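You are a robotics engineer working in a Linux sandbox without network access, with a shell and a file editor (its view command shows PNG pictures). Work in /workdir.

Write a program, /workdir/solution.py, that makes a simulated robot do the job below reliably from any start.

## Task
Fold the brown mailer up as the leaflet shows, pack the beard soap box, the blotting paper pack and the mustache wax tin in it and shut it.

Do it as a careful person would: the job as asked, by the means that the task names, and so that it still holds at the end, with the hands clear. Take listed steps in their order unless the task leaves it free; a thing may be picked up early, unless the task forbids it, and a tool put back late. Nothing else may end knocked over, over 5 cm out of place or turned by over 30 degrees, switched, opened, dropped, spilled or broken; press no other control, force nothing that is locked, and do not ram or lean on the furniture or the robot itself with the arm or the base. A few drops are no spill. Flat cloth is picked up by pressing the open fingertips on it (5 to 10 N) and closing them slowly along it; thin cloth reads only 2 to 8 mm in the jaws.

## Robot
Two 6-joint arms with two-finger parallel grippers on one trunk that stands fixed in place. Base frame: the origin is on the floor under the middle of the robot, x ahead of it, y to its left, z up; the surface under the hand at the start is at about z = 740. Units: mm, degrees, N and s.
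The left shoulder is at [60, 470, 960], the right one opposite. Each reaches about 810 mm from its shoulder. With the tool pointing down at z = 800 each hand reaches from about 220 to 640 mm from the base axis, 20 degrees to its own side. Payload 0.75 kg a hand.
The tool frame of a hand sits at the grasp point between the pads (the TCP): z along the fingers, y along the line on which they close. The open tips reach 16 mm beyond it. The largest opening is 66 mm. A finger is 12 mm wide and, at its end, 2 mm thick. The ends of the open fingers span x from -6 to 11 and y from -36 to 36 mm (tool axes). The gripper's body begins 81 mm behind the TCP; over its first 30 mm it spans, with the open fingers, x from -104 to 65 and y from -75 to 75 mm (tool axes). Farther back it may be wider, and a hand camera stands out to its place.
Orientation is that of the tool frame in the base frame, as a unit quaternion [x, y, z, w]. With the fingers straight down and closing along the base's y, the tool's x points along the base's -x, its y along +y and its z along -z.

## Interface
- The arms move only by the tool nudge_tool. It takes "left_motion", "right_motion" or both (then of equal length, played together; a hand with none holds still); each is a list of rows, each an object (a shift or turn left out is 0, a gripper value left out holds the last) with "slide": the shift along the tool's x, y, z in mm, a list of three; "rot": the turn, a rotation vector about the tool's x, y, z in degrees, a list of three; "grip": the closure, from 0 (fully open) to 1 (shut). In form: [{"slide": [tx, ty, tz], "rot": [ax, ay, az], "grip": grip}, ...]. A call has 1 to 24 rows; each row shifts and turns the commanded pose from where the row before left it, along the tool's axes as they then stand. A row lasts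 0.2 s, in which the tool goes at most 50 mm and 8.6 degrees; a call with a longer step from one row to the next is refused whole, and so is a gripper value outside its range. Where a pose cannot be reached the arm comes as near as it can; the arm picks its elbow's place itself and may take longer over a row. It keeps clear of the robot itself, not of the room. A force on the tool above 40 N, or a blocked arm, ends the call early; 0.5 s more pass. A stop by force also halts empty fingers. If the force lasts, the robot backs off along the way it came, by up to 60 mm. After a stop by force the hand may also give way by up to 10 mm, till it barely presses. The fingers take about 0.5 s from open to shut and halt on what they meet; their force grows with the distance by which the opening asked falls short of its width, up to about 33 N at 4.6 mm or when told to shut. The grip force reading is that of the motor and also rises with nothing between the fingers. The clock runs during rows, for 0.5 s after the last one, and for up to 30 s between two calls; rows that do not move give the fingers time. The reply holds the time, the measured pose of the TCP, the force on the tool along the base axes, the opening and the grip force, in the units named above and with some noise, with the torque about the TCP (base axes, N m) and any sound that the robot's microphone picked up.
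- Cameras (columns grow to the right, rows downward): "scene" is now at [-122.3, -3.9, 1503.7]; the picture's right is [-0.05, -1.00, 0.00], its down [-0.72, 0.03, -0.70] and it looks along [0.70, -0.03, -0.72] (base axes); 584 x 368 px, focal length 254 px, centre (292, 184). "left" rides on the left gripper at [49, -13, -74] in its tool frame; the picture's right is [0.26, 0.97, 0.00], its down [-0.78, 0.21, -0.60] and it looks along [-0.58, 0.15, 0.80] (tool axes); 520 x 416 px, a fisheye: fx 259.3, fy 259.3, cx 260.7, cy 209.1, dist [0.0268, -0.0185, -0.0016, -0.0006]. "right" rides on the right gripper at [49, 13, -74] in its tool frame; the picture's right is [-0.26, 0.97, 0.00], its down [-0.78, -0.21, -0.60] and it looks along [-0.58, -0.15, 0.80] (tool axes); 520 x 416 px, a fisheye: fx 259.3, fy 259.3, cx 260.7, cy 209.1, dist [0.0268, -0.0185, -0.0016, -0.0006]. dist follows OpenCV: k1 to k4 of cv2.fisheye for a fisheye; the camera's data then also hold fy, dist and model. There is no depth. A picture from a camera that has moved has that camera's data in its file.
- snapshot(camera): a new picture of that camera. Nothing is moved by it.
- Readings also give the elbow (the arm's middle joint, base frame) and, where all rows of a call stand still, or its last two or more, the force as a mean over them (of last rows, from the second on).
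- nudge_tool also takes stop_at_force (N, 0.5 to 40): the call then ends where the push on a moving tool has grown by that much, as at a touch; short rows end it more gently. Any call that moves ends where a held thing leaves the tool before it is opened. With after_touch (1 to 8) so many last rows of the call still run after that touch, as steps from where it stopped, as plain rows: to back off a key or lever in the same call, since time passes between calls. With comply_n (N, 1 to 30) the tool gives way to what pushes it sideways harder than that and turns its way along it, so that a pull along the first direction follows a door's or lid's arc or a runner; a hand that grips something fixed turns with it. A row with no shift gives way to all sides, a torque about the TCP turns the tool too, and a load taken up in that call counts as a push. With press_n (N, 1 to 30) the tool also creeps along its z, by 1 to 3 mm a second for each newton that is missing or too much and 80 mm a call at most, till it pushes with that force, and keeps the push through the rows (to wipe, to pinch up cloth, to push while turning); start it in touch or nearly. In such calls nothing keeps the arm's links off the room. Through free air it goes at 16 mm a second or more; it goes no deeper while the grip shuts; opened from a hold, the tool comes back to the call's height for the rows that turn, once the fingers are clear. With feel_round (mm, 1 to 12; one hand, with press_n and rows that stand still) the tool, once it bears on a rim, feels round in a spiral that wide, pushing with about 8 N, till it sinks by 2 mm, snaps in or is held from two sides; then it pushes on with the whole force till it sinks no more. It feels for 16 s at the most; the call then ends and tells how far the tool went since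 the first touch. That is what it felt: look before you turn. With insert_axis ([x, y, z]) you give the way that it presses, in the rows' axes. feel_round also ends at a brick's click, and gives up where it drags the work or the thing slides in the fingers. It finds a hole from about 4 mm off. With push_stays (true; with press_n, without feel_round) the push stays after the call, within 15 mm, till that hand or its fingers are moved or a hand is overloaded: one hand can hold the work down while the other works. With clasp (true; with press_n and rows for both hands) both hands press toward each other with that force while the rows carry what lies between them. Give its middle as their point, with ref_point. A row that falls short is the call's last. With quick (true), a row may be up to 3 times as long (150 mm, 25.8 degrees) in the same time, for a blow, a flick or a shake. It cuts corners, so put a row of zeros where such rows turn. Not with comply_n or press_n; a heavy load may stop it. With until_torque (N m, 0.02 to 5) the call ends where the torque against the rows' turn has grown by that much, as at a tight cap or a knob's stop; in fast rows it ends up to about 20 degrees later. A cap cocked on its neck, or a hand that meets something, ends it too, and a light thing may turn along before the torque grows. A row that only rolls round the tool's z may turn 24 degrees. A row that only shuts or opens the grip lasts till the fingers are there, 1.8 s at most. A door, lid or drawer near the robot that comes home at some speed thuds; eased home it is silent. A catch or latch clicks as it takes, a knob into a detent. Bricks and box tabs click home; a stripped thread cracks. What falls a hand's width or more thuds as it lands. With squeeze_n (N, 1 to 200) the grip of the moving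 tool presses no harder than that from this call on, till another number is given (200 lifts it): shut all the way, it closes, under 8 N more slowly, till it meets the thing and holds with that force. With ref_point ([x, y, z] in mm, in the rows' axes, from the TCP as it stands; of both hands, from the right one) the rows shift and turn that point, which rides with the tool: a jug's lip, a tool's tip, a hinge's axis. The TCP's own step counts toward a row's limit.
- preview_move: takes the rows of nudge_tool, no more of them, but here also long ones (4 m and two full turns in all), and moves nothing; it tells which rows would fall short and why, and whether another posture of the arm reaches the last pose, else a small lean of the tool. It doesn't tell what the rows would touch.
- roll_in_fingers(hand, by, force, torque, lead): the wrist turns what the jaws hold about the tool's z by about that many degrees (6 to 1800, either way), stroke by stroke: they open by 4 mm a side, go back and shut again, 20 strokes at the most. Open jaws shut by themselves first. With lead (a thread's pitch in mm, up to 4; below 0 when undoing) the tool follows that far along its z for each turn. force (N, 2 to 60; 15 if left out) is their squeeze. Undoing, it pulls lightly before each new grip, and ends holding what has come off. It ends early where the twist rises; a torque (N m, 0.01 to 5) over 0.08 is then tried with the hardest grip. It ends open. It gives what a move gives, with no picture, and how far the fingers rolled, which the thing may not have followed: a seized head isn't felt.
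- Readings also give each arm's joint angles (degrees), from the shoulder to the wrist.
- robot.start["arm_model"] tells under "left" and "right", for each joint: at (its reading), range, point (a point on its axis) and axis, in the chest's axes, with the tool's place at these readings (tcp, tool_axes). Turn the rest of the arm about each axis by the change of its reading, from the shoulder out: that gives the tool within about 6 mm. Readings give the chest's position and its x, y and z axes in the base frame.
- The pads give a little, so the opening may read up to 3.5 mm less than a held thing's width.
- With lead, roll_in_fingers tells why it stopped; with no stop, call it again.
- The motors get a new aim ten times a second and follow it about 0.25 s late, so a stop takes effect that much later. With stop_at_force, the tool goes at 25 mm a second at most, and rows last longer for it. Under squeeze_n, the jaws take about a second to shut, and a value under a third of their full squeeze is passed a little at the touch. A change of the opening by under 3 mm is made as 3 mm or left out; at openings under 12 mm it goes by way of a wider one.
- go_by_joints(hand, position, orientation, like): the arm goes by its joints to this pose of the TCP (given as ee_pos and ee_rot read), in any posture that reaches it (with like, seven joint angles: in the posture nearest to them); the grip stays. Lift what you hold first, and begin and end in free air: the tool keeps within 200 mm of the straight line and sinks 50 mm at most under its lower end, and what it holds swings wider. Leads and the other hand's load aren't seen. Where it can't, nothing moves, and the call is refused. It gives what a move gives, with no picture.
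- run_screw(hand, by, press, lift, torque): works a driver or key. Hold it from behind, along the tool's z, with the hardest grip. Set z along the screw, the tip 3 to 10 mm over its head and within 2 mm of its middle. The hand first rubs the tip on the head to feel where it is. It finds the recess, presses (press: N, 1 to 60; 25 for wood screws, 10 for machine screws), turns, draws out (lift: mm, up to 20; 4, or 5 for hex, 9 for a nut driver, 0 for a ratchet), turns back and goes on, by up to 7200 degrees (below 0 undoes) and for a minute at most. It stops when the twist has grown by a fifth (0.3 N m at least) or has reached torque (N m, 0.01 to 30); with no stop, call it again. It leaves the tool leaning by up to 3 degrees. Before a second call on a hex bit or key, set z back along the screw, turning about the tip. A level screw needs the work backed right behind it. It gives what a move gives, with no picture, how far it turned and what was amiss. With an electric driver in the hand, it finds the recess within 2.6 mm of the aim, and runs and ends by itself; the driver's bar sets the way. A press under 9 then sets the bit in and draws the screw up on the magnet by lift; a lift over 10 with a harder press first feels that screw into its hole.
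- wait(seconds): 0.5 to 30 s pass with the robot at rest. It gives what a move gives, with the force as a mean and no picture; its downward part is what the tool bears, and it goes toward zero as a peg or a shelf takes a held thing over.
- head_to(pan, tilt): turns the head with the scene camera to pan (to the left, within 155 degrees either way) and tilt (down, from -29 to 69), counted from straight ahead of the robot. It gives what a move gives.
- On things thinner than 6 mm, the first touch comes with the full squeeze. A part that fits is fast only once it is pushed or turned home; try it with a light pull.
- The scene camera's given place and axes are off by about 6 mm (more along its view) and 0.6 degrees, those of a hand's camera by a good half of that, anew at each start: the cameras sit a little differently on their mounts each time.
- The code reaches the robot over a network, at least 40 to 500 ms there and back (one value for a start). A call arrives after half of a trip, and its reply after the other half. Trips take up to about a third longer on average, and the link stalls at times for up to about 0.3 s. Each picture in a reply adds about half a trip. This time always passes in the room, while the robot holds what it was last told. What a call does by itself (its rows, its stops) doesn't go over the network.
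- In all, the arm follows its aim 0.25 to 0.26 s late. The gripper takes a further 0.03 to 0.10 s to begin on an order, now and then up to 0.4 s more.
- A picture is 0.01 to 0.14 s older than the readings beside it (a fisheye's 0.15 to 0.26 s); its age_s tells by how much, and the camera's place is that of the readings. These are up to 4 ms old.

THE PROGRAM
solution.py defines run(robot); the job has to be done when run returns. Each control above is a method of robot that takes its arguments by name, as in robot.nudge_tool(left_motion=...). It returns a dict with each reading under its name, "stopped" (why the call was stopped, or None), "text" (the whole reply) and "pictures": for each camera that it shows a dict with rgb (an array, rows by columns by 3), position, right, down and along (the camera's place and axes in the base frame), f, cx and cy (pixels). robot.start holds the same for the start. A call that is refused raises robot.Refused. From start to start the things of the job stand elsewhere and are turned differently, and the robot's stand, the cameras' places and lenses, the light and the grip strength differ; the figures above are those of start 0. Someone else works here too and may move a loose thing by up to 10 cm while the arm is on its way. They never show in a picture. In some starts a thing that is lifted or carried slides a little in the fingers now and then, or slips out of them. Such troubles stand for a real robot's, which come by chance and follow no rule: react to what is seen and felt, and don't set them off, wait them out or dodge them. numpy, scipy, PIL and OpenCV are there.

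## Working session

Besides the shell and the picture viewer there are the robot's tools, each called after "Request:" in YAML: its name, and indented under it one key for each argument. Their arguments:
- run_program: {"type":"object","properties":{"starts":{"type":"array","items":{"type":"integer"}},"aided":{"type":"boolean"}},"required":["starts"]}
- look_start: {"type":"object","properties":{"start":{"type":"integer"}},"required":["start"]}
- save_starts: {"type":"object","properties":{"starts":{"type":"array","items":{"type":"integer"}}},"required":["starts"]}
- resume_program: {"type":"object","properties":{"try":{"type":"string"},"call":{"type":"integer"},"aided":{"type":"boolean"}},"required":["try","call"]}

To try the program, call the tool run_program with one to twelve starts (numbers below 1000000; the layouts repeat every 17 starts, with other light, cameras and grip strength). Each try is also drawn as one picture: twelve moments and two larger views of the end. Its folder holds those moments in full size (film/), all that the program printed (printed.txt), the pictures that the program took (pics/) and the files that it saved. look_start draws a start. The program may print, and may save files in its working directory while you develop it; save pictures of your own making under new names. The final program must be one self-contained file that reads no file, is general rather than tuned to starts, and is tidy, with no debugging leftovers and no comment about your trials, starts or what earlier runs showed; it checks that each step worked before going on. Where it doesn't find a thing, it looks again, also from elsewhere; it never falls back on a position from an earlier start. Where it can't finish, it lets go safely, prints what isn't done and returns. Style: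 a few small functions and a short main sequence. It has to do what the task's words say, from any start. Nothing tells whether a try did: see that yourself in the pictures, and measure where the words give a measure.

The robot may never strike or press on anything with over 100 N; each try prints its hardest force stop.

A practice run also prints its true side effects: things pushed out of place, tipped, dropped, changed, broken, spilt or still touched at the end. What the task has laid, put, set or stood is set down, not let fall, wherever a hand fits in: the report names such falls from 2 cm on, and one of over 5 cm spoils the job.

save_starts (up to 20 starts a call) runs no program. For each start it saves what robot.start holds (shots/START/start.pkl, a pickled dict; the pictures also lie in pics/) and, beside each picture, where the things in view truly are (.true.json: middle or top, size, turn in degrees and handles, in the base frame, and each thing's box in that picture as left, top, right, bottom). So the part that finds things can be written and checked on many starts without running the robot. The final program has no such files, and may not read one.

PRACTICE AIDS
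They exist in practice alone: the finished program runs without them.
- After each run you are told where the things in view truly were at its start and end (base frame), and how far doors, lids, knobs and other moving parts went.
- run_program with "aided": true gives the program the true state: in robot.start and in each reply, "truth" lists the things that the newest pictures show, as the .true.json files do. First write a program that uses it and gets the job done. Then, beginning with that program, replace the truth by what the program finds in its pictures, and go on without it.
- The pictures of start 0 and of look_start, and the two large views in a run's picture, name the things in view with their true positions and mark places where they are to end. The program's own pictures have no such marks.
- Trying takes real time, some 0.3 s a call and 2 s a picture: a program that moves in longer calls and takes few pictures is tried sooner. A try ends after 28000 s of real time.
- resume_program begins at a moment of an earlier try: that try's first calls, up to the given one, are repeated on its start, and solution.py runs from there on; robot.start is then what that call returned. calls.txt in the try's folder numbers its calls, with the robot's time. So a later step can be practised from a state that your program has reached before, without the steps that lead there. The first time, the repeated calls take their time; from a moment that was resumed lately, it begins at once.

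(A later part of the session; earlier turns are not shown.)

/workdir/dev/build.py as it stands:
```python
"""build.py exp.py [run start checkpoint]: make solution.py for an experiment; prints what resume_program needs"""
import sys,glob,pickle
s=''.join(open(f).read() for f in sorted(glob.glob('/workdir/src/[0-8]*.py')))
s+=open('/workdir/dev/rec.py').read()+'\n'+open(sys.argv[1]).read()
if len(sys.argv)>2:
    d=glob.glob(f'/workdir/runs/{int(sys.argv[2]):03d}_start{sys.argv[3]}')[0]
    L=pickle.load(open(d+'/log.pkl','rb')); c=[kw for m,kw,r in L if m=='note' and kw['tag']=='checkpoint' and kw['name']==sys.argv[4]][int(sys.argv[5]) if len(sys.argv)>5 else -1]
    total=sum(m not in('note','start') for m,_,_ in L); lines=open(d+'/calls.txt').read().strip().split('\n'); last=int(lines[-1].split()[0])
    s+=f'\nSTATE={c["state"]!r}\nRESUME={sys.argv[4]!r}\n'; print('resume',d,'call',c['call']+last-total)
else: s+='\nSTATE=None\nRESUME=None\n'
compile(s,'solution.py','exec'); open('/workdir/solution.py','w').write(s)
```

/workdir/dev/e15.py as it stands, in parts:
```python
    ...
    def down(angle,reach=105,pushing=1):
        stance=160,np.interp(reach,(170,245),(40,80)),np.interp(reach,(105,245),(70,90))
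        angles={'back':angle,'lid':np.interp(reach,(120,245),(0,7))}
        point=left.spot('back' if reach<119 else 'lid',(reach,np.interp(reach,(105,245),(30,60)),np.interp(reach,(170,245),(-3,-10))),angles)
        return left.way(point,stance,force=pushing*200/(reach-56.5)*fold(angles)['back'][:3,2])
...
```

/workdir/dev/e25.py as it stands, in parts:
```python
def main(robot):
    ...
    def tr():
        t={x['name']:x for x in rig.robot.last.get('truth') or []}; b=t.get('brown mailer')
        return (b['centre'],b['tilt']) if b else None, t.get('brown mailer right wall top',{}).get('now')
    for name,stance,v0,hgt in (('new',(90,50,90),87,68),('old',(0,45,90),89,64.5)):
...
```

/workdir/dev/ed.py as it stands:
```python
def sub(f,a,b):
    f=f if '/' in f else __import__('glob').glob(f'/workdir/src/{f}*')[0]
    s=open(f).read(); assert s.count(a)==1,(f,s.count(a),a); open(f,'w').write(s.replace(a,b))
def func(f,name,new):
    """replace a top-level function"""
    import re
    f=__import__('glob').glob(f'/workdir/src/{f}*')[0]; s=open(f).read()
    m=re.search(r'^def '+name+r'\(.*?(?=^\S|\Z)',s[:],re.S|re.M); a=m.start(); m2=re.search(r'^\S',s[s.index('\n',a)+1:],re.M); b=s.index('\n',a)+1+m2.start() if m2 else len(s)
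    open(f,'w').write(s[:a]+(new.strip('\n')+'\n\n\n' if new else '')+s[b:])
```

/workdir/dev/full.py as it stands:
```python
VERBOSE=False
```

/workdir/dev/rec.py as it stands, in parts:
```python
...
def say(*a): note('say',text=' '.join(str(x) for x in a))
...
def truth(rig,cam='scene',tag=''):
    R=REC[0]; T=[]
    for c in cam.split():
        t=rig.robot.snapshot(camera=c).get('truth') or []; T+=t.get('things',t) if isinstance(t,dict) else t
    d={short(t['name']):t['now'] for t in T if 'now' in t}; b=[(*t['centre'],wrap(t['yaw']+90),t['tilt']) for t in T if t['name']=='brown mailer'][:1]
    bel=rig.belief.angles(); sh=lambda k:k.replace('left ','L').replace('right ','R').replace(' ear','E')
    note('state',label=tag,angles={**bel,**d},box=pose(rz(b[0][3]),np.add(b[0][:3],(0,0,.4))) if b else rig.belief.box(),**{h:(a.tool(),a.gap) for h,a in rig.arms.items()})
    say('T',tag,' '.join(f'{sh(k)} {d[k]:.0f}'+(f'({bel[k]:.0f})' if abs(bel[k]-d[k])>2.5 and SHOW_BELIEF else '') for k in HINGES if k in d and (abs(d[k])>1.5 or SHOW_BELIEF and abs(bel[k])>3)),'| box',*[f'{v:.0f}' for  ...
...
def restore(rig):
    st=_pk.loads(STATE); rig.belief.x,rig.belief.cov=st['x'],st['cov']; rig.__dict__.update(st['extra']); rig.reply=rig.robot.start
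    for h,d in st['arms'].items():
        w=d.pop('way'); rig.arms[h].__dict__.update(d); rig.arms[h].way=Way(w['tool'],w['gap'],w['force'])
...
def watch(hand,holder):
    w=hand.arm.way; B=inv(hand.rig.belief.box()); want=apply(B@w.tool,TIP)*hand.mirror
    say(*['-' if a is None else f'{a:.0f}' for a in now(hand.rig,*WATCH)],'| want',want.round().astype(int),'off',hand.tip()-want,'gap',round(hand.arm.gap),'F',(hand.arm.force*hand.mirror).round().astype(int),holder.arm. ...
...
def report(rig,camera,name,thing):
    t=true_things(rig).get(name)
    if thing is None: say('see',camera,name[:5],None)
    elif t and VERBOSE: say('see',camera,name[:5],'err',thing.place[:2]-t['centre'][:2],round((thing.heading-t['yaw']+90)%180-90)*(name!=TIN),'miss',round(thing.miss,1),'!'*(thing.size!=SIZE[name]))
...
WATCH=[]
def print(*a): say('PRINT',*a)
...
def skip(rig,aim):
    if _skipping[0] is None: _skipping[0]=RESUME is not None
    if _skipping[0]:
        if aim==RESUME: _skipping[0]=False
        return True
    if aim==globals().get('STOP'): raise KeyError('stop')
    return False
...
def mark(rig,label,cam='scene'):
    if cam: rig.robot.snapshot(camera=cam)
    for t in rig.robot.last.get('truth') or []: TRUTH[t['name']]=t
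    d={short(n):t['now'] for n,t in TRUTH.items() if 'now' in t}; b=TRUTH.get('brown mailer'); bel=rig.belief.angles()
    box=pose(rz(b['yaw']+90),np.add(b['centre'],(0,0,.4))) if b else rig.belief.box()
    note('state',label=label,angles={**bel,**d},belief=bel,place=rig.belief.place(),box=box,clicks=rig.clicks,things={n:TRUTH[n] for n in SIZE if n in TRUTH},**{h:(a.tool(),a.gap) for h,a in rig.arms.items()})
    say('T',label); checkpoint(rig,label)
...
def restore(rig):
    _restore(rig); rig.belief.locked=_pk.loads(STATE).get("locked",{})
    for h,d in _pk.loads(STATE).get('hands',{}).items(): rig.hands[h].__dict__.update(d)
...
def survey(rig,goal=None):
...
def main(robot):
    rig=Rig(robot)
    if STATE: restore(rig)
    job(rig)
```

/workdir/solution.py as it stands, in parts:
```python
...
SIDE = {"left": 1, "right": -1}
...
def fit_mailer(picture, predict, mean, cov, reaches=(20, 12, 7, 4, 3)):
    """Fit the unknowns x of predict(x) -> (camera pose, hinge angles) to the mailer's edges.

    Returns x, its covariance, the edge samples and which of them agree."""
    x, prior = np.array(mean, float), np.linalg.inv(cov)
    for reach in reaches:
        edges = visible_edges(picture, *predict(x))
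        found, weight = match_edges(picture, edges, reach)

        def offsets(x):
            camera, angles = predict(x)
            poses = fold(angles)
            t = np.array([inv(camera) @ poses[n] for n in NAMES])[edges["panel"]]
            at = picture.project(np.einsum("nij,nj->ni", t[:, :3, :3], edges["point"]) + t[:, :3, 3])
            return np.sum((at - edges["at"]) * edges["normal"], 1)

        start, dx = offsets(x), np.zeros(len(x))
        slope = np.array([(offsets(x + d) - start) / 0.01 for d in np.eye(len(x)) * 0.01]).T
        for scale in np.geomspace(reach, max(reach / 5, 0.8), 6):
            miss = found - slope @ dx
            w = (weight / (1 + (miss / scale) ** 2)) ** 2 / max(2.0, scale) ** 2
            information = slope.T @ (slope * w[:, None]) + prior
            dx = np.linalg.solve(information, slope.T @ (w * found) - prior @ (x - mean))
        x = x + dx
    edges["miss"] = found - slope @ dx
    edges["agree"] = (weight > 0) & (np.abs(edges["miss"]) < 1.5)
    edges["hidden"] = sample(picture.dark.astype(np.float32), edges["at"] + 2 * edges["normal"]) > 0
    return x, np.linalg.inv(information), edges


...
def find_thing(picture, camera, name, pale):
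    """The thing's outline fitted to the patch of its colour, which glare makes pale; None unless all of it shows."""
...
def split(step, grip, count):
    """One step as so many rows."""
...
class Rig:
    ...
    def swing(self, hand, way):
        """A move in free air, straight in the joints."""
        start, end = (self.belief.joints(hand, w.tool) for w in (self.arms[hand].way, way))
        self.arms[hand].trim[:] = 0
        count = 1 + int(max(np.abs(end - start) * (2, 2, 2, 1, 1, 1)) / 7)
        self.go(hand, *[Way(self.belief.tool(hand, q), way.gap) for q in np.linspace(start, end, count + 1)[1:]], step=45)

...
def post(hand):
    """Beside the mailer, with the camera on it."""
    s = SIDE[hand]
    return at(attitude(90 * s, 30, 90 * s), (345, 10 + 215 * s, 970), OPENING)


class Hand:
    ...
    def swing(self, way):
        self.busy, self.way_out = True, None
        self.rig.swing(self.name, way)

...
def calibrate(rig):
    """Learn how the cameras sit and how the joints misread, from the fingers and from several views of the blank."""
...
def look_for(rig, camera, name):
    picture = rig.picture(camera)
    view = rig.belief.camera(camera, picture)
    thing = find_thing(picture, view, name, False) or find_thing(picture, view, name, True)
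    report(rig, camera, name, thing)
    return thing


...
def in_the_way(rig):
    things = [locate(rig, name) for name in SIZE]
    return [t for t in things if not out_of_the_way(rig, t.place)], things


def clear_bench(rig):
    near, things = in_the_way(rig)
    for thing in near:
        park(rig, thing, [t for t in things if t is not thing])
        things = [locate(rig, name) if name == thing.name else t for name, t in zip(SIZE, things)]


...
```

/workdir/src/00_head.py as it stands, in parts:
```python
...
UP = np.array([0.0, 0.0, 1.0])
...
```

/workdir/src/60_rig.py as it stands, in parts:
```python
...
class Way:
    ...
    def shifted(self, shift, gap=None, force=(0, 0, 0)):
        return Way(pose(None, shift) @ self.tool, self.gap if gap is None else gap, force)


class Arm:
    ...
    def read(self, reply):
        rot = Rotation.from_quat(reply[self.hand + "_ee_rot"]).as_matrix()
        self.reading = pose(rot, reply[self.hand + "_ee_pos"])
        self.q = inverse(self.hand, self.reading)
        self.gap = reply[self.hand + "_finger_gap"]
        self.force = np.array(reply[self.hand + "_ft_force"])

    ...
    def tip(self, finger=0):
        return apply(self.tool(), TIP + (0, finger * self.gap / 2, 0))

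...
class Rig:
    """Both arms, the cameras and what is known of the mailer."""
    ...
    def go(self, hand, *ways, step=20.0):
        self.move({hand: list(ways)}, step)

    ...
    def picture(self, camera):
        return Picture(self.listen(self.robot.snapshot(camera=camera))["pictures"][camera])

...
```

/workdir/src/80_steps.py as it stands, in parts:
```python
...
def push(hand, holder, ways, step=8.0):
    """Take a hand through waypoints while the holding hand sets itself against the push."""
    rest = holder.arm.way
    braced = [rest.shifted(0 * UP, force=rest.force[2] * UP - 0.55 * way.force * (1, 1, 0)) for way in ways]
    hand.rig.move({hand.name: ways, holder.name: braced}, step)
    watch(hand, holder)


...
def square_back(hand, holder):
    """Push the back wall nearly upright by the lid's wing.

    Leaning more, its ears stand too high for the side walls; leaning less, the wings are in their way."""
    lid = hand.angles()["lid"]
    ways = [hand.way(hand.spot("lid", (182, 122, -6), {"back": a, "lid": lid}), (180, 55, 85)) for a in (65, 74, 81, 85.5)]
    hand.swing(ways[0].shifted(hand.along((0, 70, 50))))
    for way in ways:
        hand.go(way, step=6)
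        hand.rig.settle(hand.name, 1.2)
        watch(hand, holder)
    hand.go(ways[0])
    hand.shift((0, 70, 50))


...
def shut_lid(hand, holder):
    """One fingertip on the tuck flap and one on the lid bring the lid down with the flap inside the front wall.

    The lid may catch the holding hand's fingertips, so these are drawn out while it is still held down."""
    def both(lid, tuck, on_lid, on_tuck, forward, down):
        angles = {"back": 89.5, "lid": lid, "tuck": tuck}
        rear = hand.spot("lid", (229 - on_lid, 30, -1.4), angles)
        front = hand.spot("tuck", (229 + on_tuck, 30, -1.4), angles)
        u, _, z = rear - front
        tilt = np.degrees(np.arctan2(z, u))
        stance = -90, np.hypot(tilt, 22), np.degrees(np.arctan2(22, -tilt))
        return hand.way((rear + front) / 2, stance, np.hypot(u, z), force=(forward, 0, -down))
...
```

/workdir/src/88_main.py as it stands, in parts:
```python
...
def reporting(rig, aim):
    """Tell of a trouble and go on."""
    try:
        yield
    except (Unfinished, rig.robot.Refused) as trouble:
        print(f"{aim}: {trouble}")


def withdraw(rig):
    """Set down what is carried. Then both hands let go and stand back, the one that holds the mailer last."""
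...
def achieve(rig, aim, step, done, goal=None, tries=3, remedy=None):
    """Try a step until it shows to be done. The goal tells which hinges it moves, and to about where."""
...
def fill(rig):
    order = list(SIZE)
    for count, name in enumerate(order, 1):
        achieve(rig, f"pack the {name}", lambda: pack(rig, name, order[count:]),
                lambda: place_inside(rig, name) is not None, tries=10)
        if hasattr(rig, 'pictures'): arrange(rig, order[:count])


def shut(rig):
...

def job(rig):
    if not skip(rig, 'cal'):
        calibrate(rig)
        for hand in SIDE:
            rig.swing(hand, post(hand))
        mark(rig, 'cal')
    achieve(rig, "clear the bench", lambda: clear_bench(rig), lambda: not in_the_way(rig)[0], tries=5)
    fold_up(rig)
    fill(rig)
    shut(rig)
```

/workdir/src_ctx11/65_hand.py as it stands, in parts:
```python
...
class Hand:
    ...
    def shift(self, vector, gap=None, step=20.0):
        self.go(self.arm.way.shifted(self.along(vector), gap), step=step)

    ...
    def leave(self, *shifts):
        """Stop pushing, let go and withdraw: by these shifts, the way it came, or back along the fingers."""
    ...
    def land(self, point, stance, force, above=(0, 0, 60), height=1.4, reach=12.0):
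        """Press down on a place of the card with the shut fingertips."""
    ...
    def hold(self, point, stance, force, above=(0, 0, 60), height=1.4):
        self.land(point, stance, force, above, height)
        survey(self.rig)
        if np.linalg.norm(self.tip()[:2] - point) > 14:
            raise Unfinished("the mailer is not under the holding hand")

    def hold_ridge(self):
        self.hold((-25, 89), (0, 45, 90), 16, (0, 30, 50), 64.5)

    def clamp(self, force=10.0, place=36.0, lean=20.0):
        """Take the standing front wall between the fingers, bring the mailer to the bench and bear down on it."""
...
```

```bash
cd /workdir; cat > dev/e26.py <<'E'
def main(robot):
    rig=Rig(robot); restore(rig); h=rig.hands['right']
    def tr():
        t={x['name']:x for x in rig.robot.last.get('truth') or []}; b=t.get('brown mailer')
        return (b['centre'],b['tilt']) if b else None, t.get('brown mailer right wall top',{}).get('now')
    for dv in (0,-3,3,5):
        for name,stance,v0,hgt in (('A',(85,72,85),87,69),('B',(-90,58,90),87,68)):
            with reporting(rig,'x'):
                h.land((-25,v0+dv),stance,16,(0,30,50),hgt)
                t0=h.tip(); rest=h.arm.way
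                if dv==0: rig.picture('scene'); rig.picture('left')
                for f in ((3,0,-3),(0,3,-3),(-3,0,-3),(0,-3,-3),(0,0,0)):
                    h.go(rest.shifted(0*UP,force=rest.force+f),rest.shifted(0*UP,force=rest.force+f))
                t1=h.tip(); F=h.arm.force; a=tr()
                h.shift((0,0,0)); h.shift((0,0,10),step=4)
                say(name,dv,'land',t0,'after',t1,'F',F,a,'lifted',tr())
                if tr()[0] and tr()[0][0][2]>743:
                    rig.picture('right'); rig.picture('left'); return
            h.leave((0,30,50)); survey(rig)
E
python3 dev/build.py dev/e26.py 57 59 'pack the mustache wax tin'
```

```text
resume /workdir/runs/057_start59 call 959
```

Request:
resume_program:
  try: "057_start59"
  call: 959
  aided: true

```text
start 59: the program ran to its end; ended at 2027 s after 222 calls; force stops 0; side effects: none; picture: runs/059_start59/film.png
truly, at the start (base frame, mm): brown mailer middle [354.0, 10.0, 741.0], turned -61.0 degrees; beard soap box middle [413.0, 421.0, 750.0], turned -25.0 degrees; brown mailer inside top [357.0, 12.0, 743.0], turned -61.0 degrees; blotting paper pack middle [633.0, 280.0, 749.0], turned -71.0 degrees; mustache wax tin middle [338.0, -268.0, 749.0], turned -46.0 degrees; brown mailer right front ear middle [334.0, -132.0, 741.0], turned to -0.0 degrees (shut 90.0, open 0.0); brown mailer right outer wall middle [415.0, -99.0, 741.0], turned to -0.0 degrees (shut 90.0, open 0.0); brown mailer front wall middle [277.0, -32.0, 741.0], turned to 0.0 degrees (shut 90.0, open 0.0); brown mailer right wall top middle [431.0, -130.0, 741.0], turned to 0.0 degrees (shut 90.0, open 0.0); brown mailer right inner wall middle [448.0, -160.0, 741.0], turned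 to 0.0 degrees (shut 90.0, open 0.0); brown mailer left back ear middle [374.0, 153.0, 741.0], turned to 0.0 degrees (shut 90.0, open 0.0); brown mailer left wall top middle [277.0, 150.0, 741.0], turned to 0.0 degrees (shut 90.0, open 0.0); brown mailer left inner wall middle [260.0, 180.0, 741.0], turned to 0.0 degrees (shut 90.0, open 0.0); brown mailer left lid wing middle [456.0, 187.0, 741.0], turned to 0.0 degrees (shut 90.0, open 0.0); brown mailer right back ear middle [485.0, -48.0, 741.0], turned to 0.0 degrees (shut 90.0, open 0.0); brown mailer left outer wall middle [293.0, 120.0, 741.0], turned to -0.0 degrees (shut 90.0, open 0.0)
truly, at the end (base frame, mm): brown mailer middle [367.0, 11.0, 741.0], turned -91.0 degrees; beard soap box middle [364.0, 63.0, 753.0], turned -179.0 degrees; brown mailer inside top [371.0, 11.0, 743.0], turned -91.0 degrees; blotting paper pack middle [369.0, 18.0, 752.0], turned 179.0 degrees; mustache wax tin middle [383.0, -40.0, 752.0], turned 1.0 degrees; brown mailer right lid wing middle [422.0, -95.0, 860.0], turned to -0.5 degrees (shut 90.0, open 0.0); brown mailer left lid wing middle [425.0, 116.0, 860.0], turned to 0.4 degrees (shut 90.0, open 0.0); brown mailer right wall top middle [366.0, -79.0, 804.0], turned to 93.2 degrees (shut 90.0, open 0.0); brown mailer left wall top middle [368.0, 102.0, 805.0], turned to 88.6 degrees (shut 90.0, open 0.0); brown mailer tuck flap middle [424.0, 11.0, 942.0], turned to -0.1 degrees (shut 90.0, open 0.0); brown mailer right outer wall middle [365.0, -82.0, 773.0], turned to 89.6 degrees (shut 90.0, open 0.0); brown mailer left outer wall middle [368.0, 105.0, 773.0], turned to 89.6 degrees (shut 90.0, open 0.0); brown mailer right inner wall middle [366.0, -75.0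, 773.0], turned to 86.1 degrees (shut 90.0, open 0.0); brown mailer left inner wall middle [368.0, 98.0, 774.0], turned to 90.8 degrees (shut 90.0, open 0.0); brown mailer lid middle [424.0, 11.0, 859.0], turned to 0.3 degrees (shut 90.0, open 0.0); brown mailer front wall middle [310.0, 12.0, 773.0], turned to 89.9 degrees (shut 90.0, open 0.0)
truly, parts that move: brown mailer right front ear turns from 90 (shut) to 0 (open) degrees: -0 at the start, -0 to -0 on the way, -0 at the end; brown mailer right outer wall turns from 90 (shut) to 0 (open) degrees: -0 at the start, -0 to 90.4 on the way, 89.6 at the end; brown mailer front wall turns from 90 (shut) to 0 (open) degrees: 0 at the start, 0 to 89.9 on the way, 89.9 at the end; brown mailer right wall top turns from 90 (shut) to 0 (open) degrees: 0 at the start, 0 to 95 on the way, 93.2 at the end; brown mailer right inner wall turns from 90 (shut) to 0 (open) degrees: 0 at the start, 0 to 88.7 on the way, 86.1 at the end; brown mailer left back ear turns from 90 (shut) to 0 (open) degrees: 0 at the start, 0 to 0 on the way, 0 at the end; brown mailer left wall top turns from 90 (shut) to 0 (open) degrees: 0 at the start, 0 to 88.6 on the way, 88.6 at the end; brown mailer left inner wall turns from 90 (shut) to 0 (open) degrees: 0 at the start, 0 to 90.8 on the way, 90.8 at the end
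```

```bash
cd /workdir; dev/ss 59 59 | tail -40; ls runs/059_start59/pics | head -30
```

```text
/workdir/runs/059_start59
[1] A 0 land [-23.2  85.5  70.1] after [-18.4  89.1  68.7] F [ 1.2 -3.4 13.8] (([372.0, 13.0, 741.0], 0), 90.6) lifted (([372.0, 13.0, 741.0], 0), 90.6)
[4] shares 0.89 0.82 0.81 err [-0.1 -0.5  0.2]
[6] B 0 land [-22.3  84.3  69. ] after [-24.6  84.6  66.9] F [ 0.4  3.  12.1] (([370.0, 9.0, 743.0], 1), 94.9) lifted (([370.0, 8.0, 742.0], 0), 94.9)
[9] shares 0.88 0.78 0.82 err [ 0.3 -0.4 -0.4] right top 95(90)
[9] A -3 land [-23.6  81.9  68.9] after [-23.7  81.6  68.8] F [-0.9 -1.1 16.2] (([370.0, 8.0, 741.0], 0), 95.0) lifted (([370.0, 7.0, 742.0], 0), 94.9)
[12] shares 0.86 0.77 0.82 err [0.2 0.1 0.5] right top 95(90)
[12] B -3 land [-24.2  81.3  67. ] after [-24.4  81.1  67. ] F [ 1.2  3.3 13.4] (([369.0, 7.0, 742.0], 0), 95.0) lifted (([368.0, 5.0, 742.0], 0), 94.9)
[15] shares 0.88 0.79 0.84 err [ 0.8 -0.3  0.5] right top 95(90)
[15] A 3 land [-22.9  86.5  69.9] after [-25.   84.2  69.3] F [ 0.3  2.4 10.9] (([368.0, 4.0, 742.0], 0), 94.9) lifted (([368.0, 4.0, 742.0], 0), 94.9)
[18] shares 0.88 0.78 0.85 err [ 0.1 -0.6 -0.3] right top 95(90)
[18] B 3 land [-21.9  88.3  69. ] after [-22.   88.6  69. ] F [ 0.9  0.5 14.3] (([368.0, 4.0, 741.0], 0), 94.8) lifted (([368.0, 4.0, 741.0], 0), 94.8)
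[21] shares 0.88 0.78 0.84 err [ 0.1 -0.5 -0.2] right top 95(90)
[21] A 5 land [-22.8  91.2  68.5] after [-29.7  97.   52.8] F [-0.4  0.6  0.8] (([367.0, 7.0, 741.0], 0), 94.3) lifted (([367.0, 7.0, 741.0], 0), 94.3)
[24] shares 0.87 0.76 0.86 err [ 0.8 -0.8  0.1]
[24] B 5 land [-23.1  90.6  67.6] after [-30.2  98.6  50.1] F [-0.9 -0.9  0.3] (([367.0, 10.0, 741.0], 0), 93.2) lifted (([367.0, 11.0, 741.0], 0), 93.2)
[27] shares 0.9 0.81 0.86 err [ 0.6 -0.   0.1]
1027_right.json
1027_right.png
1039_scene.json
1039_scene.png
1040_left.json
1040_left.png
1052_scene.json
1052_scene.png
1053_left.json
1053_left.png
1054_right.json
1054_right.png
1070_scene.json
1070_scene.png
1071_left.json
1071_left.png
1084_scene.json
1084_scene.png
1085_left.json
1085_left.png
1086_right.json
1086_right.png
1109_scene.json
1109_scene.png
1110_left.json
1110_left.png
1111_right.json
1111_right.png
1138_scene.json
1138_scene.png
```

```bash
cd /workdir; cp -r src src_ctx12; python3 - <<'E'
exec(open('/workdir/dev/ed.py').read())
sub('65','''    def hold_ridge(self):
        self.hold((-25, 89), (0, 45, 90), 16, (0, 30, 50), 64.5)
''','''    def hold_ridge(self):
        """Bear on a side wall with the fingers laid flat across it, since a tip would wedge itself in."""
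        self.hold((-36, 82), (82, 76, 82), 15, (0, 30, 50), 69)
''')
sub('80','''    The lid may catch the holding hand's fingertips, so these are drawn out while it is still held down."""''','''    The holding hand makes way for the wing once the push is mostly downward."""''')
sub('80','''    for way in ways:
        push(hand, holder, [way], 6)
    holder.leave((0, 15, 12), (0, 30, 50))
    hand.leave((0, 0, 10), (0, 0, 60))''','''    for way in ways[:7]:
        push(hand, holder, [way], 6)
    holder.leave((0, 0, 6), (0, 30, 15), (0, 15, 40))
    for way in ways[7:]:
        hand.go(way, step=6)
        watch(hand, holder)
    hand.leave((0, 0, 10), (0, 0, 60))''')
E
python3 dev/build.py dev/full.py 57 59 'pack the mustache wax tin'
```

```text
resume /workdir/runs/057_start59 call 959
```

Request:
resume_program:
  try: "057_start59"
  call: 959
  aided: true

```text
start 59: the program ran to its end; ended at 2033 s after 153 calls; force stops 0; side effects: none; picture: runs/060_start59/film.png
truly, at the start (base frame, mm): brown mailer middle [354.0, 10.0, 741.0], turned -61.0 degrees; beard soap box middle [413.0, 421.0, 750.0], turned -25.0 degrees; brown mailer inside top [357.0, 12.0, 743.0], turned -61.0 degrees; blotting paper pack middle [633.0, 280.0, 749.0], turned -71.0 degrees; mustache wax tin middle [338.0, -268.0, 749.0], turned -46.0 degrees; brown mailer right front ear middle [334.0, -132.0, 741.0], turned to -0.0 degrees (shut 90.0, open 0.0); brown mailer right outer wall middle [415.0, -99.0, 741.0], turned to -0.0 degrees (shut 90.0, open 0.0); brown mailer front wall middle [277.0, -32.0, 741.0], turned to 0.0 degrees (shut 90.0, open 0.0); brown mailer right wall top middle [431.0, -130.0, 741.0], turned to 0.0 degrees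 (shut 90.0, open 0.0); brown mailer right inner wall middle [448.0, -160.0, 741.0], turned to 0.0 degrees (shut 90.0, open 0.0); brown mailer left back ear middle [374.0, 153.0, 741.0], turned to 0.0 degrees (shut 90.0, open 0.0); brown mailer left wall top middle [277.0, 150.0, 741.0], turned to 0.0 degrees (shut 90.0, open 0.0); brown mailer left inner wall middle [260.0, 180.0, 741.0], turned to 0.0 degrees (shut 90.0, open 0.0); brown mailer left lid wing middle [456.0, 187.0, 741.0], turned to 0.0 degrees (shut 90.0, open 0.0); brown mailer right back ear middle [485.0, -48.0, 741.0], turned to 0.0 degrees (shut 90.0, open 0.0); brown mailer left outer wall middle [293.0, 120.0, 741.0], turned to -0.0 degrees (shut 90.0, open 0.0)
truly, at the end (base frame, mm): brown mailer right wall top middle [365.0, -81.0, 804.0], turned to 91.6 degrees (shut 90.0, open 0.0); brown mailer left wall top middle [364.0, 99.0, 805.0], turned to 88.4 degrees (shut 90.0, open 0.0); brown mailer right outer wall middle [365.0, -84.0, 773.0], turned to 89.6 degrees (shut 90.0, open 0.0); brown mailer right lid wing middle [366.0, -72.0, 779.0], turned to 92.6 degrees (shut 90.0, open 0.0); brown mailer right inner wall middle [365.0, -77.0, 773.0], turned to 87.7 degrees (shut 90.0, open 0.0); brown mailer left outer wall middle [364.0, 103.0, 773.0], turned to 89.6 degrees (shut 90.0, open 0.0); brown mailer left lid wing middle [365.0, 90.0, 779.0], turned to 93.8 degrees (shut 90.0, open 0.0); brown mailer left inner wall middle [364.0, 95.0, 774.0], turned to 90.9 degrees (shut 90.0, open 0.0); brown mailer lid middle [365.0, 9.0, 802.0], turned to 91.5 degrees (shut 90.0, open 0.0); brown mailer front wall middle [308.0, 9.0, 773.0], turned to 89.3 degrees (shut 90.0, open 0.0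); brown mailer back wall middle [421.0, 9.0, 773.0], turned to 90.9 degrees (shut 90.0, open 0.0)
truly, parts that move: brown mailer right front ear turns from 90 (shut) to 0 (open) degrees: -0 at the start, -0 to -0 on the way, -0 at the end; brown mailer right outer wall turns from 90 (shut) to 0 (open) degrees: -0 at the start, -0 to 90.4 on the way, 89.6 at the end; brown mailer front wall turns from 90 (shut) to 0 (open) degrees: 0 at the start, 0 to 90.4 on the way, 89.3 at the end; brown mailer right wall top turns from 90 (shut) to 0 (open) degrees: 0 at the start, 0 to 91.8 on the way, 91.6 at the end; brown mailer right inner wall turns from 90 (shut) to 0 (open) degrees: 0 at the start, 0 to 88.7 on the way, 87.7 at the end; brown mailer left back ear turns from 90 (shut) to 0 (open) degrees: 0 at the start, 0 to 0 on the way, 0 at the end; brown mailer left wall top turns from 90 (shut) to 0 (open) degrees: 0 at the start, 0 to 88.6 on the way, 88.4 at the end; brown mailer left inner wall turns from 90 (shut) to 0 (open) degrees: 0 at the start, 0 to 90.9 on the way, 90.9 at the end
```

```bash
cd /workdir; dev/ss 60 59 | tail -70; python3 dev/sum.py 60
```

```text
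/workdir/runs/060_start59
[1] shares 0.88 0.81 err [ 0.1 -0.4  0.4]
[1] 90 0 -0 | want [ 57  52 195] off [0.  1.3 0.5] gap 4 F [ 3 -2 -1] [ 0  0 14]
[1] - 2 113 | want [ 37  52 161] off [2.1 0.6 3.6] gap 4 F [-2  4  5] [-1 -1 15]
[1] 90 3 65 | want [ 35  52 180] off [ 0.6 -0.1  0.8] gap 4 F [-1  0 -3] [-1 -1 15]
[4] shares 0.87 0.77 0.85 err [ 0.1 -0.9 -0.1]
[4] T fold the tuck flap
[6] shares 0.72 0.79 err [0.6 0.2 0.6]
[6] 88 -4 65 159 | want [ 37  46 114] off [5.1 0.1 0.5] gap 0 F [-3  2  1] [ 3  3 23]
[6] 89 -1 65 94 | want [ 18  97 112] off [ 2.1  0.7 -2.1] gap 0 F [-2  2  1] [ 2  5 20]
[9] shares 0.83 0.92 0.88 err [ 0.6 -0.4  0.3]
[9] T fold the left wing
[11] shares 0.71 0.79 err [ 0.4 -1.   0.4]
[11] 88 -4 65 158 | want [ 37  46 114] off [4.  1.5 0.9] gap 0 F [-2  3  1] [ 2  4 17]
[11] 89 -1 - 94 | want [ 18  97 112] off [ 0.8  0.5 -2.6] gap 0 F [-2  1  2] [-1  4 18]
[14] shares 0.81 0.92 0.88 err [1.2 0.1 0.4]
[14] T fold the right wing
[16] shares 0.82 0.92 err [1.2 0.3 0.3]
[16] 89 -1 65 94 94 90 | want [ 58  30 198] off [-0.9  0.9 -0.2] gap 66 F [1 0 1] [ 0  0 14]
[16] 90 1 79 94 94 90 | want [ 50  30 182] off [-0.3  1.2  2.5] gap 66 F [ 2 -2  0] [ 0  1 14]
[16] 90 3 104 94 94 90 | want [ 49  30 167] off [-3.3  1.2 -2.5] gap 66 F [ 0 -1  4] [ 0  0 14]
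[16] 90 5 118 94 94 90 | want [ 35  30 153] off [-1.9  1.   0.9] gap 40 F [ 2 -2  4] [ 0  0 14]
[16] 91 12 116 94 94 90 | want [ 18  30 143] off [-2.2  0.4  2.5] gap 41 F [ 4 -2  4] [-1 -2 15]
[16] - 29 112 94 94 90 | want [  1  30 128] off [-5.4  0.7  3.6] gap 41 F [ 2 -3  5] [-1  1 14]
[16] - 43 113 94 94 90 | want [-11  30 109] off [-3.9  0.7  4.3] gap 45 F [ 0 -2  7] [ 0 -2 15]
[16] 91 51 113 94 93 90 | want [-16  30  96] off [-1.3  1.1  6.3] gap 46 F [-2  1  6] [-1  0  0]
[16] 91 70 106 94 93 90 | want [-18  30  87] off [-2.6  2.8 -4.8] gap 50 F [-2 -1  6] [-1 -1  0]
[16] 91 80 98 94 93 90 | want [-21  30  78] off [-0.5  4.3 -6.2] gap 53 F [-1 -2  5] [0 0 0]
[16] 91 82 97 94 93 90 | want [-29  30  78] off [ 2.   5.5 -5.3] gap 66 F [0 2 3] [-1 -1 -1]
[16] 91 89 91 94 93 89 | want [-31  30  72] off [ 1.4  5.7 -4.6] gap 66 F [ 1 -1  4] [-1  0  0]
[16] 91 91 88 94 93 89 | want [-32  30  65] off [ 2.1  6.1 -0.8] gap 66 F [-1  5 15] [0 0 1]
[16] 91 92 88 94 93 89 | want [-32  30  64] off [2.5 6.  0.1] gap 66 F [-4  7 23] [ 0 -1  1]
[19] shares 0.89 0.92 0.9 err [-0.6 -0.6  0.1]
[19] T shut the lid
59 (L8): fold: F90 B90 tuck65 Lo90 Lt89 Li91 Lfe89 Lbe89 Ro90 Rt92 Ri88 Rfe90 Rbe90 c4 | fold: Lw94 | fold: Rw94 | shut: lid92 tuck88
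```

```bash
cd /workdir; python3 - <<'E'
exec(open('/workdir/dev/ed.py').read())
s=open('src/88_main.py').read()
i=s.index('def job(rig):')
s=s[:i]+'''def get_ready(rig):
    if not skip(rig, 'cal'):
        calibrate(rig)
        for hand in SIDE:
            rig.swing(hand, post(hand))
        mark(rig, 'cal')
    achieve(rig, "clear the bench", lambda: clear_bench(rig), lambda: not in_the_way(rig)[0], tries=5)


STAGES = [("make room for the work", get_ready), ("fold the mailer up", fold_up), ("pack it", fill), ("shut it", shut)]


def run(robot):
    rig = Rig(robot)
    for count, (_, stage) in enumerate(STAGES):
        try:
            stage(rig)
        except (Unfinished, robot.Refused) as trouble:
            withdraw(rig)
            print(f"Stopped ({trouble}). Not done:", ", ".join(aim for aim, _ in STAGES[count:]))
            return
    print("The mailer is folded, packed and shut.")
'''
open('src/88_main.py','w').write(s)
s=open('dev/rec.py').read()
s=s.replace("    job(rig)\n","    for _,stage in STAGES: stage(rig)\n")
open('dev/rec.py','w').write(s)
E
cat > dev/final.py <<'E'
"""make the final solution.py from src, without the development hooks"""
import glob,re,sys,subprocess
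s=''.join(open(f).read() for f in sorted(glob.glob('/workdir/src/[0-8]*.py')))
def once(a,b):
    global s
    assert s.count(a)==1,(a,s.count(a)); s=s.replace(a,b)
once('''    if not skip(rig, 'cal'):
        calibrate(rig)
        for hand in SIDE:
            rig.swing(hand, post(hand))
        mark(rig, 'cal')
''','''    calibrate(rig)
    for hand in SIDE:
        rig.swing(hand, post(hand))
''')
once("if hasattr(rig, 'pictures'): ","")
once('''    edges["miss"] = found - slope @ dx
    edges["agree"] = (weight > 0) & (np.abs(edges["miss"]) < 1.5)''','''    edges["agree"] = (weight > 0) & (np.abs(found - slope @ dx) < 1.5)''')
once('''    thing = find_thing(picture, view, name, False) or find_thing(picture, view, name, True)
    report(rig, camera, name, thing)
    return thing
''','''    return find_thing(picture, view, name, False) or find_thing(picture, view, name, True)
''')
s=re.sub(r'(?m)^ *(say\(|watch\(|mark\(|WATCH\[:\]|if skip\(|self\.edges =|best\.miss =).*\n','',s)
s=re.sub(r'\n\n\n\n+','\n\n\n',s).rstrip('\n')+'\n'
for w in 'say(','watch(','mark(','WATCH','skip(','report(','truth','hasattr': assert w not in s,w
compile(s,'solution.py','exec'); open(sys.argv[1] if len(sys.argv)>1 else '/workdir/solution.py','w').write(s)
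print(len(s.split('\n')),'lines; longest',max(map(len,s.split('\n'))))
E
python3 dev/final.py /tmp/final.py; python3 -m pyflakes /tmp/final.py 2>&1 | head; python3 dev/build.py dev/full.py
```

```text
1765 lines; longest 137
python3.13: No module named pyflakes
```

Request:
run_program:
  starts: [56,58,62,64,65,66,67,68,69,70,72,76]
  aided: true

```text
start 56: the program ran to its end; ended at 2048 s after 1108 calls; force stops 0; side effects: none; picture: runs/061_start56/film.png
truly, at the start (base frame, mm): brown mailer middle [286.0, -6.0, 741.0], turned -73.0 degrees; beard soap box middle [555.0, 398.0, 750.0], turned 2.0 degrees; brown mailer inside top [290.0, -5.0, 743.0], turned -73.0 degrees; blotting paper pack middle [320.0, 297.0, 749.0], turned 103.0 degrees; mustache wax tin middle [311.0, -330.0, 749.0], turned -166.0 degrees; brown mailer left back ear middle [335.0, 129.0, 741.0], turned to 0.0 degrees (shut 90.0, open 0.0); brown mailer left lid wing middle [423.0, 146.0, 741.0], turned to 0.0 degrees (shut 90.0, open 0.0); brown mailer left wall top middle [239.0, 147.0, 741.0], turned to 0.0 degrees (shut 90.0, open 0.0); brown mailer left inner wall middle [229.0, 180.0, 741.0], turned to 0.0 degrees (shut 90.0, open 0.0); brown mailer left outer wall middle [250.0, 114.0, 741.0], turned to -0.0 degrees (shut 90.0, open 0.0); brown mailer right outer wall middle [323.0, -125.0, 741.0], turned to -0.0 degrees (shut 90.0, open 0.0); brown mailer lid middle [453.0, 45.0, 741.0], turned to -0.0 degrees (shut 90.0, open 0.0); brown mailer right back ear middle [403.0, -90.0, 741.0], turned to 0.0 degrees (shut 90.0, open 0.0); brown mailer back wall middle [370.0, 20.0, 741.0], turned to -0.0 degrees (shut 90.0, open 0.0); brown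 mailer right wall top middle [333.0, -159.0, 741.0], turned to 0.0 degrees (shut 90.0, open 0.0); brown mailer right inner wall middle [343.0, -192.0, 741.0], turned to 0.0 degrees (shut 90.0, open 0.0)
truly, at the end (base frame, mm): brown mailer left wall top middle [376.0, 116.0, 804.0], turned to 92.9 degrees (shut 90.0, open 0.0); brown mailer right wall top middle [376.0, -64.0, 804.0], turned to 92.1 degrees (shut 90.0, open 0.0); brown mailer left outer wall middle [376.0, 119.0, 773.0], turned to 89.6 degrees (shut 90.0, open 0.0); brown mailer left lid wing middle [377.0, 106.0, 779.0], turned to 94.0 degrees (shut 90.0, open 0.0); brown mailer left inner wall middle [376.0, 112.0, 773.0], turned to 86.4 degrees (shut 90.0, open 0.0); brown mailer right outer wall middle [376.0, -68.0, 773.0], turned to 89.6 degrees (shut 90.0, open 0.0); brown mailer right lid wing middle [378.0, -56.0, 779.0], turned to 90.4 degrees (shut 90.0, open 0.0); brown mailer right inner wall middle [376.0, -61.0, 773.0], turned to 87.3 degrees (shut 90.0, open 0.0); brown mailer lid middle [377.0, 26.0, 802.0], turned to 91.5 degrees (shut 90.0, open 0.0); brown mailer front wall middle [319.0, 26.0, 773.0], turned to 89.3 degrees (shut 90.0, open 0.0); brown mailer back wall middle [432.0, 26.0, 773.0], turned to 90.9 degrees (shut 90.0, open 0.0); leaflet middle [720.0, 104.0, 873.0], turned -86.0 degrees
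truly, parts that move: brown mailer left back ear turns from 90 (shut) to 0 (open) degrees: 0 at the start, -61.6 to 154.3 on the way, 89.5 at the end; brown mailer left lid wing turns from 90 (shut) to 0 (open) degrees: 0 at the start, -0.3 to 160.3 on the way, 94 at the end; brown mailer left wall top turns from 90 (shut) to 0 (open) degrees: 0 at the start, -0.2 to 99.1 on the way, 92.9 at the end; brown mailer left inner wall turns from 90 (shut) to 0 (open) degrees: 0 at the start, -0.1 to 109 on the way, 86.4 at the end; brown mailer left outer wall turns from 90 (shut) to 0 (open) degrees: -0 at the start, -0 to 90.5 on the way, 89.6 at the end; brown mailer right outer wall turns from 90 (shut) to 0 (open) degrees: -0 at the start, -0.1 to 90.4 on the way, 89.6 at the end; brown mailer lid turns from 90 (shut) to 0 (open) degrees: -0 at the start, -9.1 to 91.5 on the way, 91.5 at the end; brown mailer right back ear turns from 90 (shut) to 0 (open) degrees: 0 at the start, -61.6 to 152.4 on the way, 89.5 at the end

start 58: the program ran to its end; ended at 1995 s after 1197 calls; force stops 2, the hardest at 40 N; side effects: none; picture: runs/061_start58/film.png
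truly, at the start (base frame, mm): brown mailer middle [288.0, 36.0, 741.0], turned -81.0 degrees; beard soap box middle [250.0, 337.0, 750.0], turned 38.0 degrees; brown mailer inside top [292.0, 36.0, 743.0], turned -81.0 degrees; blotting paper pack middle [454.0, 296.0, 749.0], turned -96.0 degrees; mustache wax tin middle [487.0, -277.0, 749.0], turned 139.0 degrees; brown mailer right outer wall middle [309.0, -88.0, 741.0], turned to -0.0 degrees (shut 90.0, open 0.0); brown mailer right front ear middle [222.0, -92.0, 741.0], turned to -0.0 degrees (shut 90.0, open 0.0); brown mailer right wall top middle [315.0, -122.0, 741.0], turned to 0.0 degrees (shut 90.0, open 0.0); brown mailer front wall middle [202.0, 21.0, 741.0], turned to 0.0 degrees (shut 90.0, open 0.0); brown mailer right back ear middle [393.0, -63.0, 741.0], turned to 0.0 degrees (shut 90.0, open 0.0); brown mailer back wall middle [375.0, 50.0, 741.0], turned to -0.0 degrees (shut 90.0, open 0.0); brown mailer right inner wall middle [320.0, -156.0, 741.0], turned to 0.0 degrees (shut 90.0, open 0.0); brown mailer left back ear middle [355.0, 163.0, 741.0], turned to 0.0 degrees (shut 90.0, open 0.0); brown mailer left inner wall middle [256.0, 227.0, 741.0], turned to 0.0 degrees (shut 90.0, open 0.0); brown mailer left wall top middle [262.0, 193.0, 741.0], turned to 0.0 degrees (shut 90.0, open 0.0); brown mailer left outer wall middle [268.0, 159.0, 741.0], turned to -0.0 degrees (shut 90.0, open 0.0)
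truly, at the end (base frame, mm): brown mailer left wall top middle [374.0, 108.0, 805.0], turned to 87.6 degrees (shut 90.0, open 0.0); brown mailer right wall top middle [375.0, -72.0, 805.0], turned to 89.5 degrees (shut 90.0, open 0.0); brown mailer left outer wall middle [374.0, 111.0, 773.0], turned to 89.6 degrees (shut 90.0, open 0.0); brown mailer left lid wing middle [376.0, 99.0, 779.0], turned to 91.7 degrees (shut 90.0, open 0.0); brown mailer left inner wall middle [374.0, 104.0, 774.0], turned to 91.8 degrees (shut 90.0, open 0.0); brown mailer right outer wall middle [375.0, -76.0, 773.0], turned to 89.6 degrees (shut 90.0, open 0.0); brown mailer right lid wing middle [376.0, -64.0, 779.0], turned to 91.7 degrees (shut 90.0, open 0.0); brown mailer right inner wall middle [375.0, -69.0, 774.0], turned to 89.8 degrees (shut 90.0, open 0.0); brown mailer lid middle [375.0, 18.0, 802.0], turned to 91.5 degrees (shut 90.0, open 0.0); brown mailer front wall middle [318.0, 18.0, 773.0], turned to 89.3 degrees (shut 90.0, open 0.0); brown mailer back wall middle [431.0, 18.0, 773.0], turned to 90.9 degrees (shut 90.0, open 0.0)
truly, parts that move: brown mailer right outer wall turns from 90 (shut) to 0 (open) degrees: -0 at the start, -0.1 to 90.4 on the way, 89.6 at the end; brown mailer right front ear turns from 90 (shut) to 0 (open) degrees: -0 at the start, -63.1 to 152.3 on the way, 89.5 at the end; brown mailer right wall top turns from 90 (shut) to 0 (open) degrees: 0 at the start, 0 to 99.2 on the way, 89.5 at the end; brown mailer front wall turns from 90 (shut) to 0 (open) degrees: 0 at the start, 0 to 156.4 on the way, 89.3 at the end; brown mailer right back ear turns from 90 (shut) to 0 (open) degrees: 0 at the start, -64.4 to 155 on the way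, 89.5 at the end; brown mailer back wall turns from 90 (shut) to 0 (open) degrees: -0 at the start, -0 to 158.2 on the way, 90.9 at the end; brown mailer right inner wall turns from 90 (shut) to 0 (open) degrees: 0 at the start, -0.1 to 110.7 on the way, 89.8 at the end; brown mailer left back ear turns from 90 (shut) to 0 (open) degrees: 0 at the start, -64.4 to 152.8 on the way, 89.5 at the end

start 62: the program ran to its end; ended at 1274 s after 767 calls; force stops 1, the hardest at 40 N; side effects: none; picture: runs/061_start62/film.png
truly, at the start (base frame, mm): brown mailer middle [357.0, 73.0, 741.0], turned -57.0 degrees; beard soap box middle [381.0, 342.0, 750.0], turned -110.0 degrees; brown mailer inside top [360.0, 75.0, 743.0], turned -57.0 degrees; blotting paper pack middle [634.0, 308.0, 749.0], turned 26.0 degrees; mustache wax tin middle [282.0, -375.0, 749.0], turned -97.0 degrees; brown mailer right front ear middle [348.0, -71.0, 741.0], turned to -0.0 degrees (shut 90.0, open 0.0); brown mailer right outer wall middle [425.0, -31.0, 741.0], turned to -0.0 degrees (shut 90.0, open 0.0); brown mailer right wall top middle [445.0, -61.0, 741.0], turned to 0.0 degrees (shut 90.0, open 0.0); brown mailer right inner wall middle [464.0, -89.0, 741.0], turned to 0.0 degrees (shut 90.0, open 0.0); brown mailer front wall middle [283.0, 25.0, 741.0], turned to 0.0 degrees (shut 90.0, open 0.0); brown mailer right back ear middle [492.0, 25.0, 741.0], turned to 0.0 degrees (shut 90.0, open 0.0); brown mailer back wall middle [430.0, 121.0, 741.0], turned to -0.0 degrees (shut 90.0, open 0.0); brown mailer left back ear middle [366.0, 217.0, 741.0], turned to 0.0 degrees (shut 90.0, open 0.0); brown mailer left wall top middle [269.0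, 206.0, 741.0], turned to 0.0 degrees (shut 90.0, open 0.0); brown mailer left front ear middle [221.0, 121.0, 741.0], turned to -0.0 degrees (shut 90.0, open 0.0); brown mailer left inner wall middle [250.0, 235.0, 741.0], turned to 0.0 degrees (shut 90.0, open 0.0)
truly, at the end (base frame, mm): brown mailer middle [363.0, 9.0, 741.0], turned -90.0 degrees; beard soap box middle [381.0, 342.0, 750.0], turned -110.0 degrees; brown mailer inside top [367.0, 9.0, 743.0], turned -90.0 degrees; blotting paper pack middle [539.0, 366.0, 749.0], turned 38.0 degrees; mustache wax tin middle [282.0, -375.0, 749.0], turned -97.0 degrees; brown mailer right lid wing middle [427.0, -97.0, 860.0], turned to -0.0 degrees (shut 90.0, open 0.0); brown mailer left lid wing middle [427.0, 114.0, 860.0], turned to -0.4 degrees (shut 90.0, open 0.0); brown mailer left inner wall middle [363.0, 149.0, 787.0], turned to 60.5 degrees (shut 90.0, open 0.0); brown mailer right inner wall middle [362.0, -184.0, 760.0], turned to 0.8 degrees (shut 90.0, open 0.0); brown mailer tuck flap middle [433.0, 9.0, 942.0], turned to -0.4 degrees (shut 90.0, open 0.0); brown mailer left wall top middle [363.0, 165.0, 758.0], turned to 51.1 degrees (shut 90.0, open 0.0); brown mailer right wall top middle [362.0, -150.0, 753.0], turned to 0.9 degrees (shut 90.0, open 0.0); brown mailer right front ear middle [330.0, -84.0, 772.0], turned to 83.7 degrees (shut 90.0, open 0.0); brown mailer right back ear middle [396.0, -80.0, 773.0], turned to 91.6 degrees (shut 90.0, open 0.0); brown mailer left front ear middle [331.0, 100.0, 772.0], turned to 86.4 degrees (shut 90.0, open 0.0); brown mailer right outer wall middle [362.0, -116.0, 747.0], turned to 10.1 degrees (shut 90.0, open 0.0)
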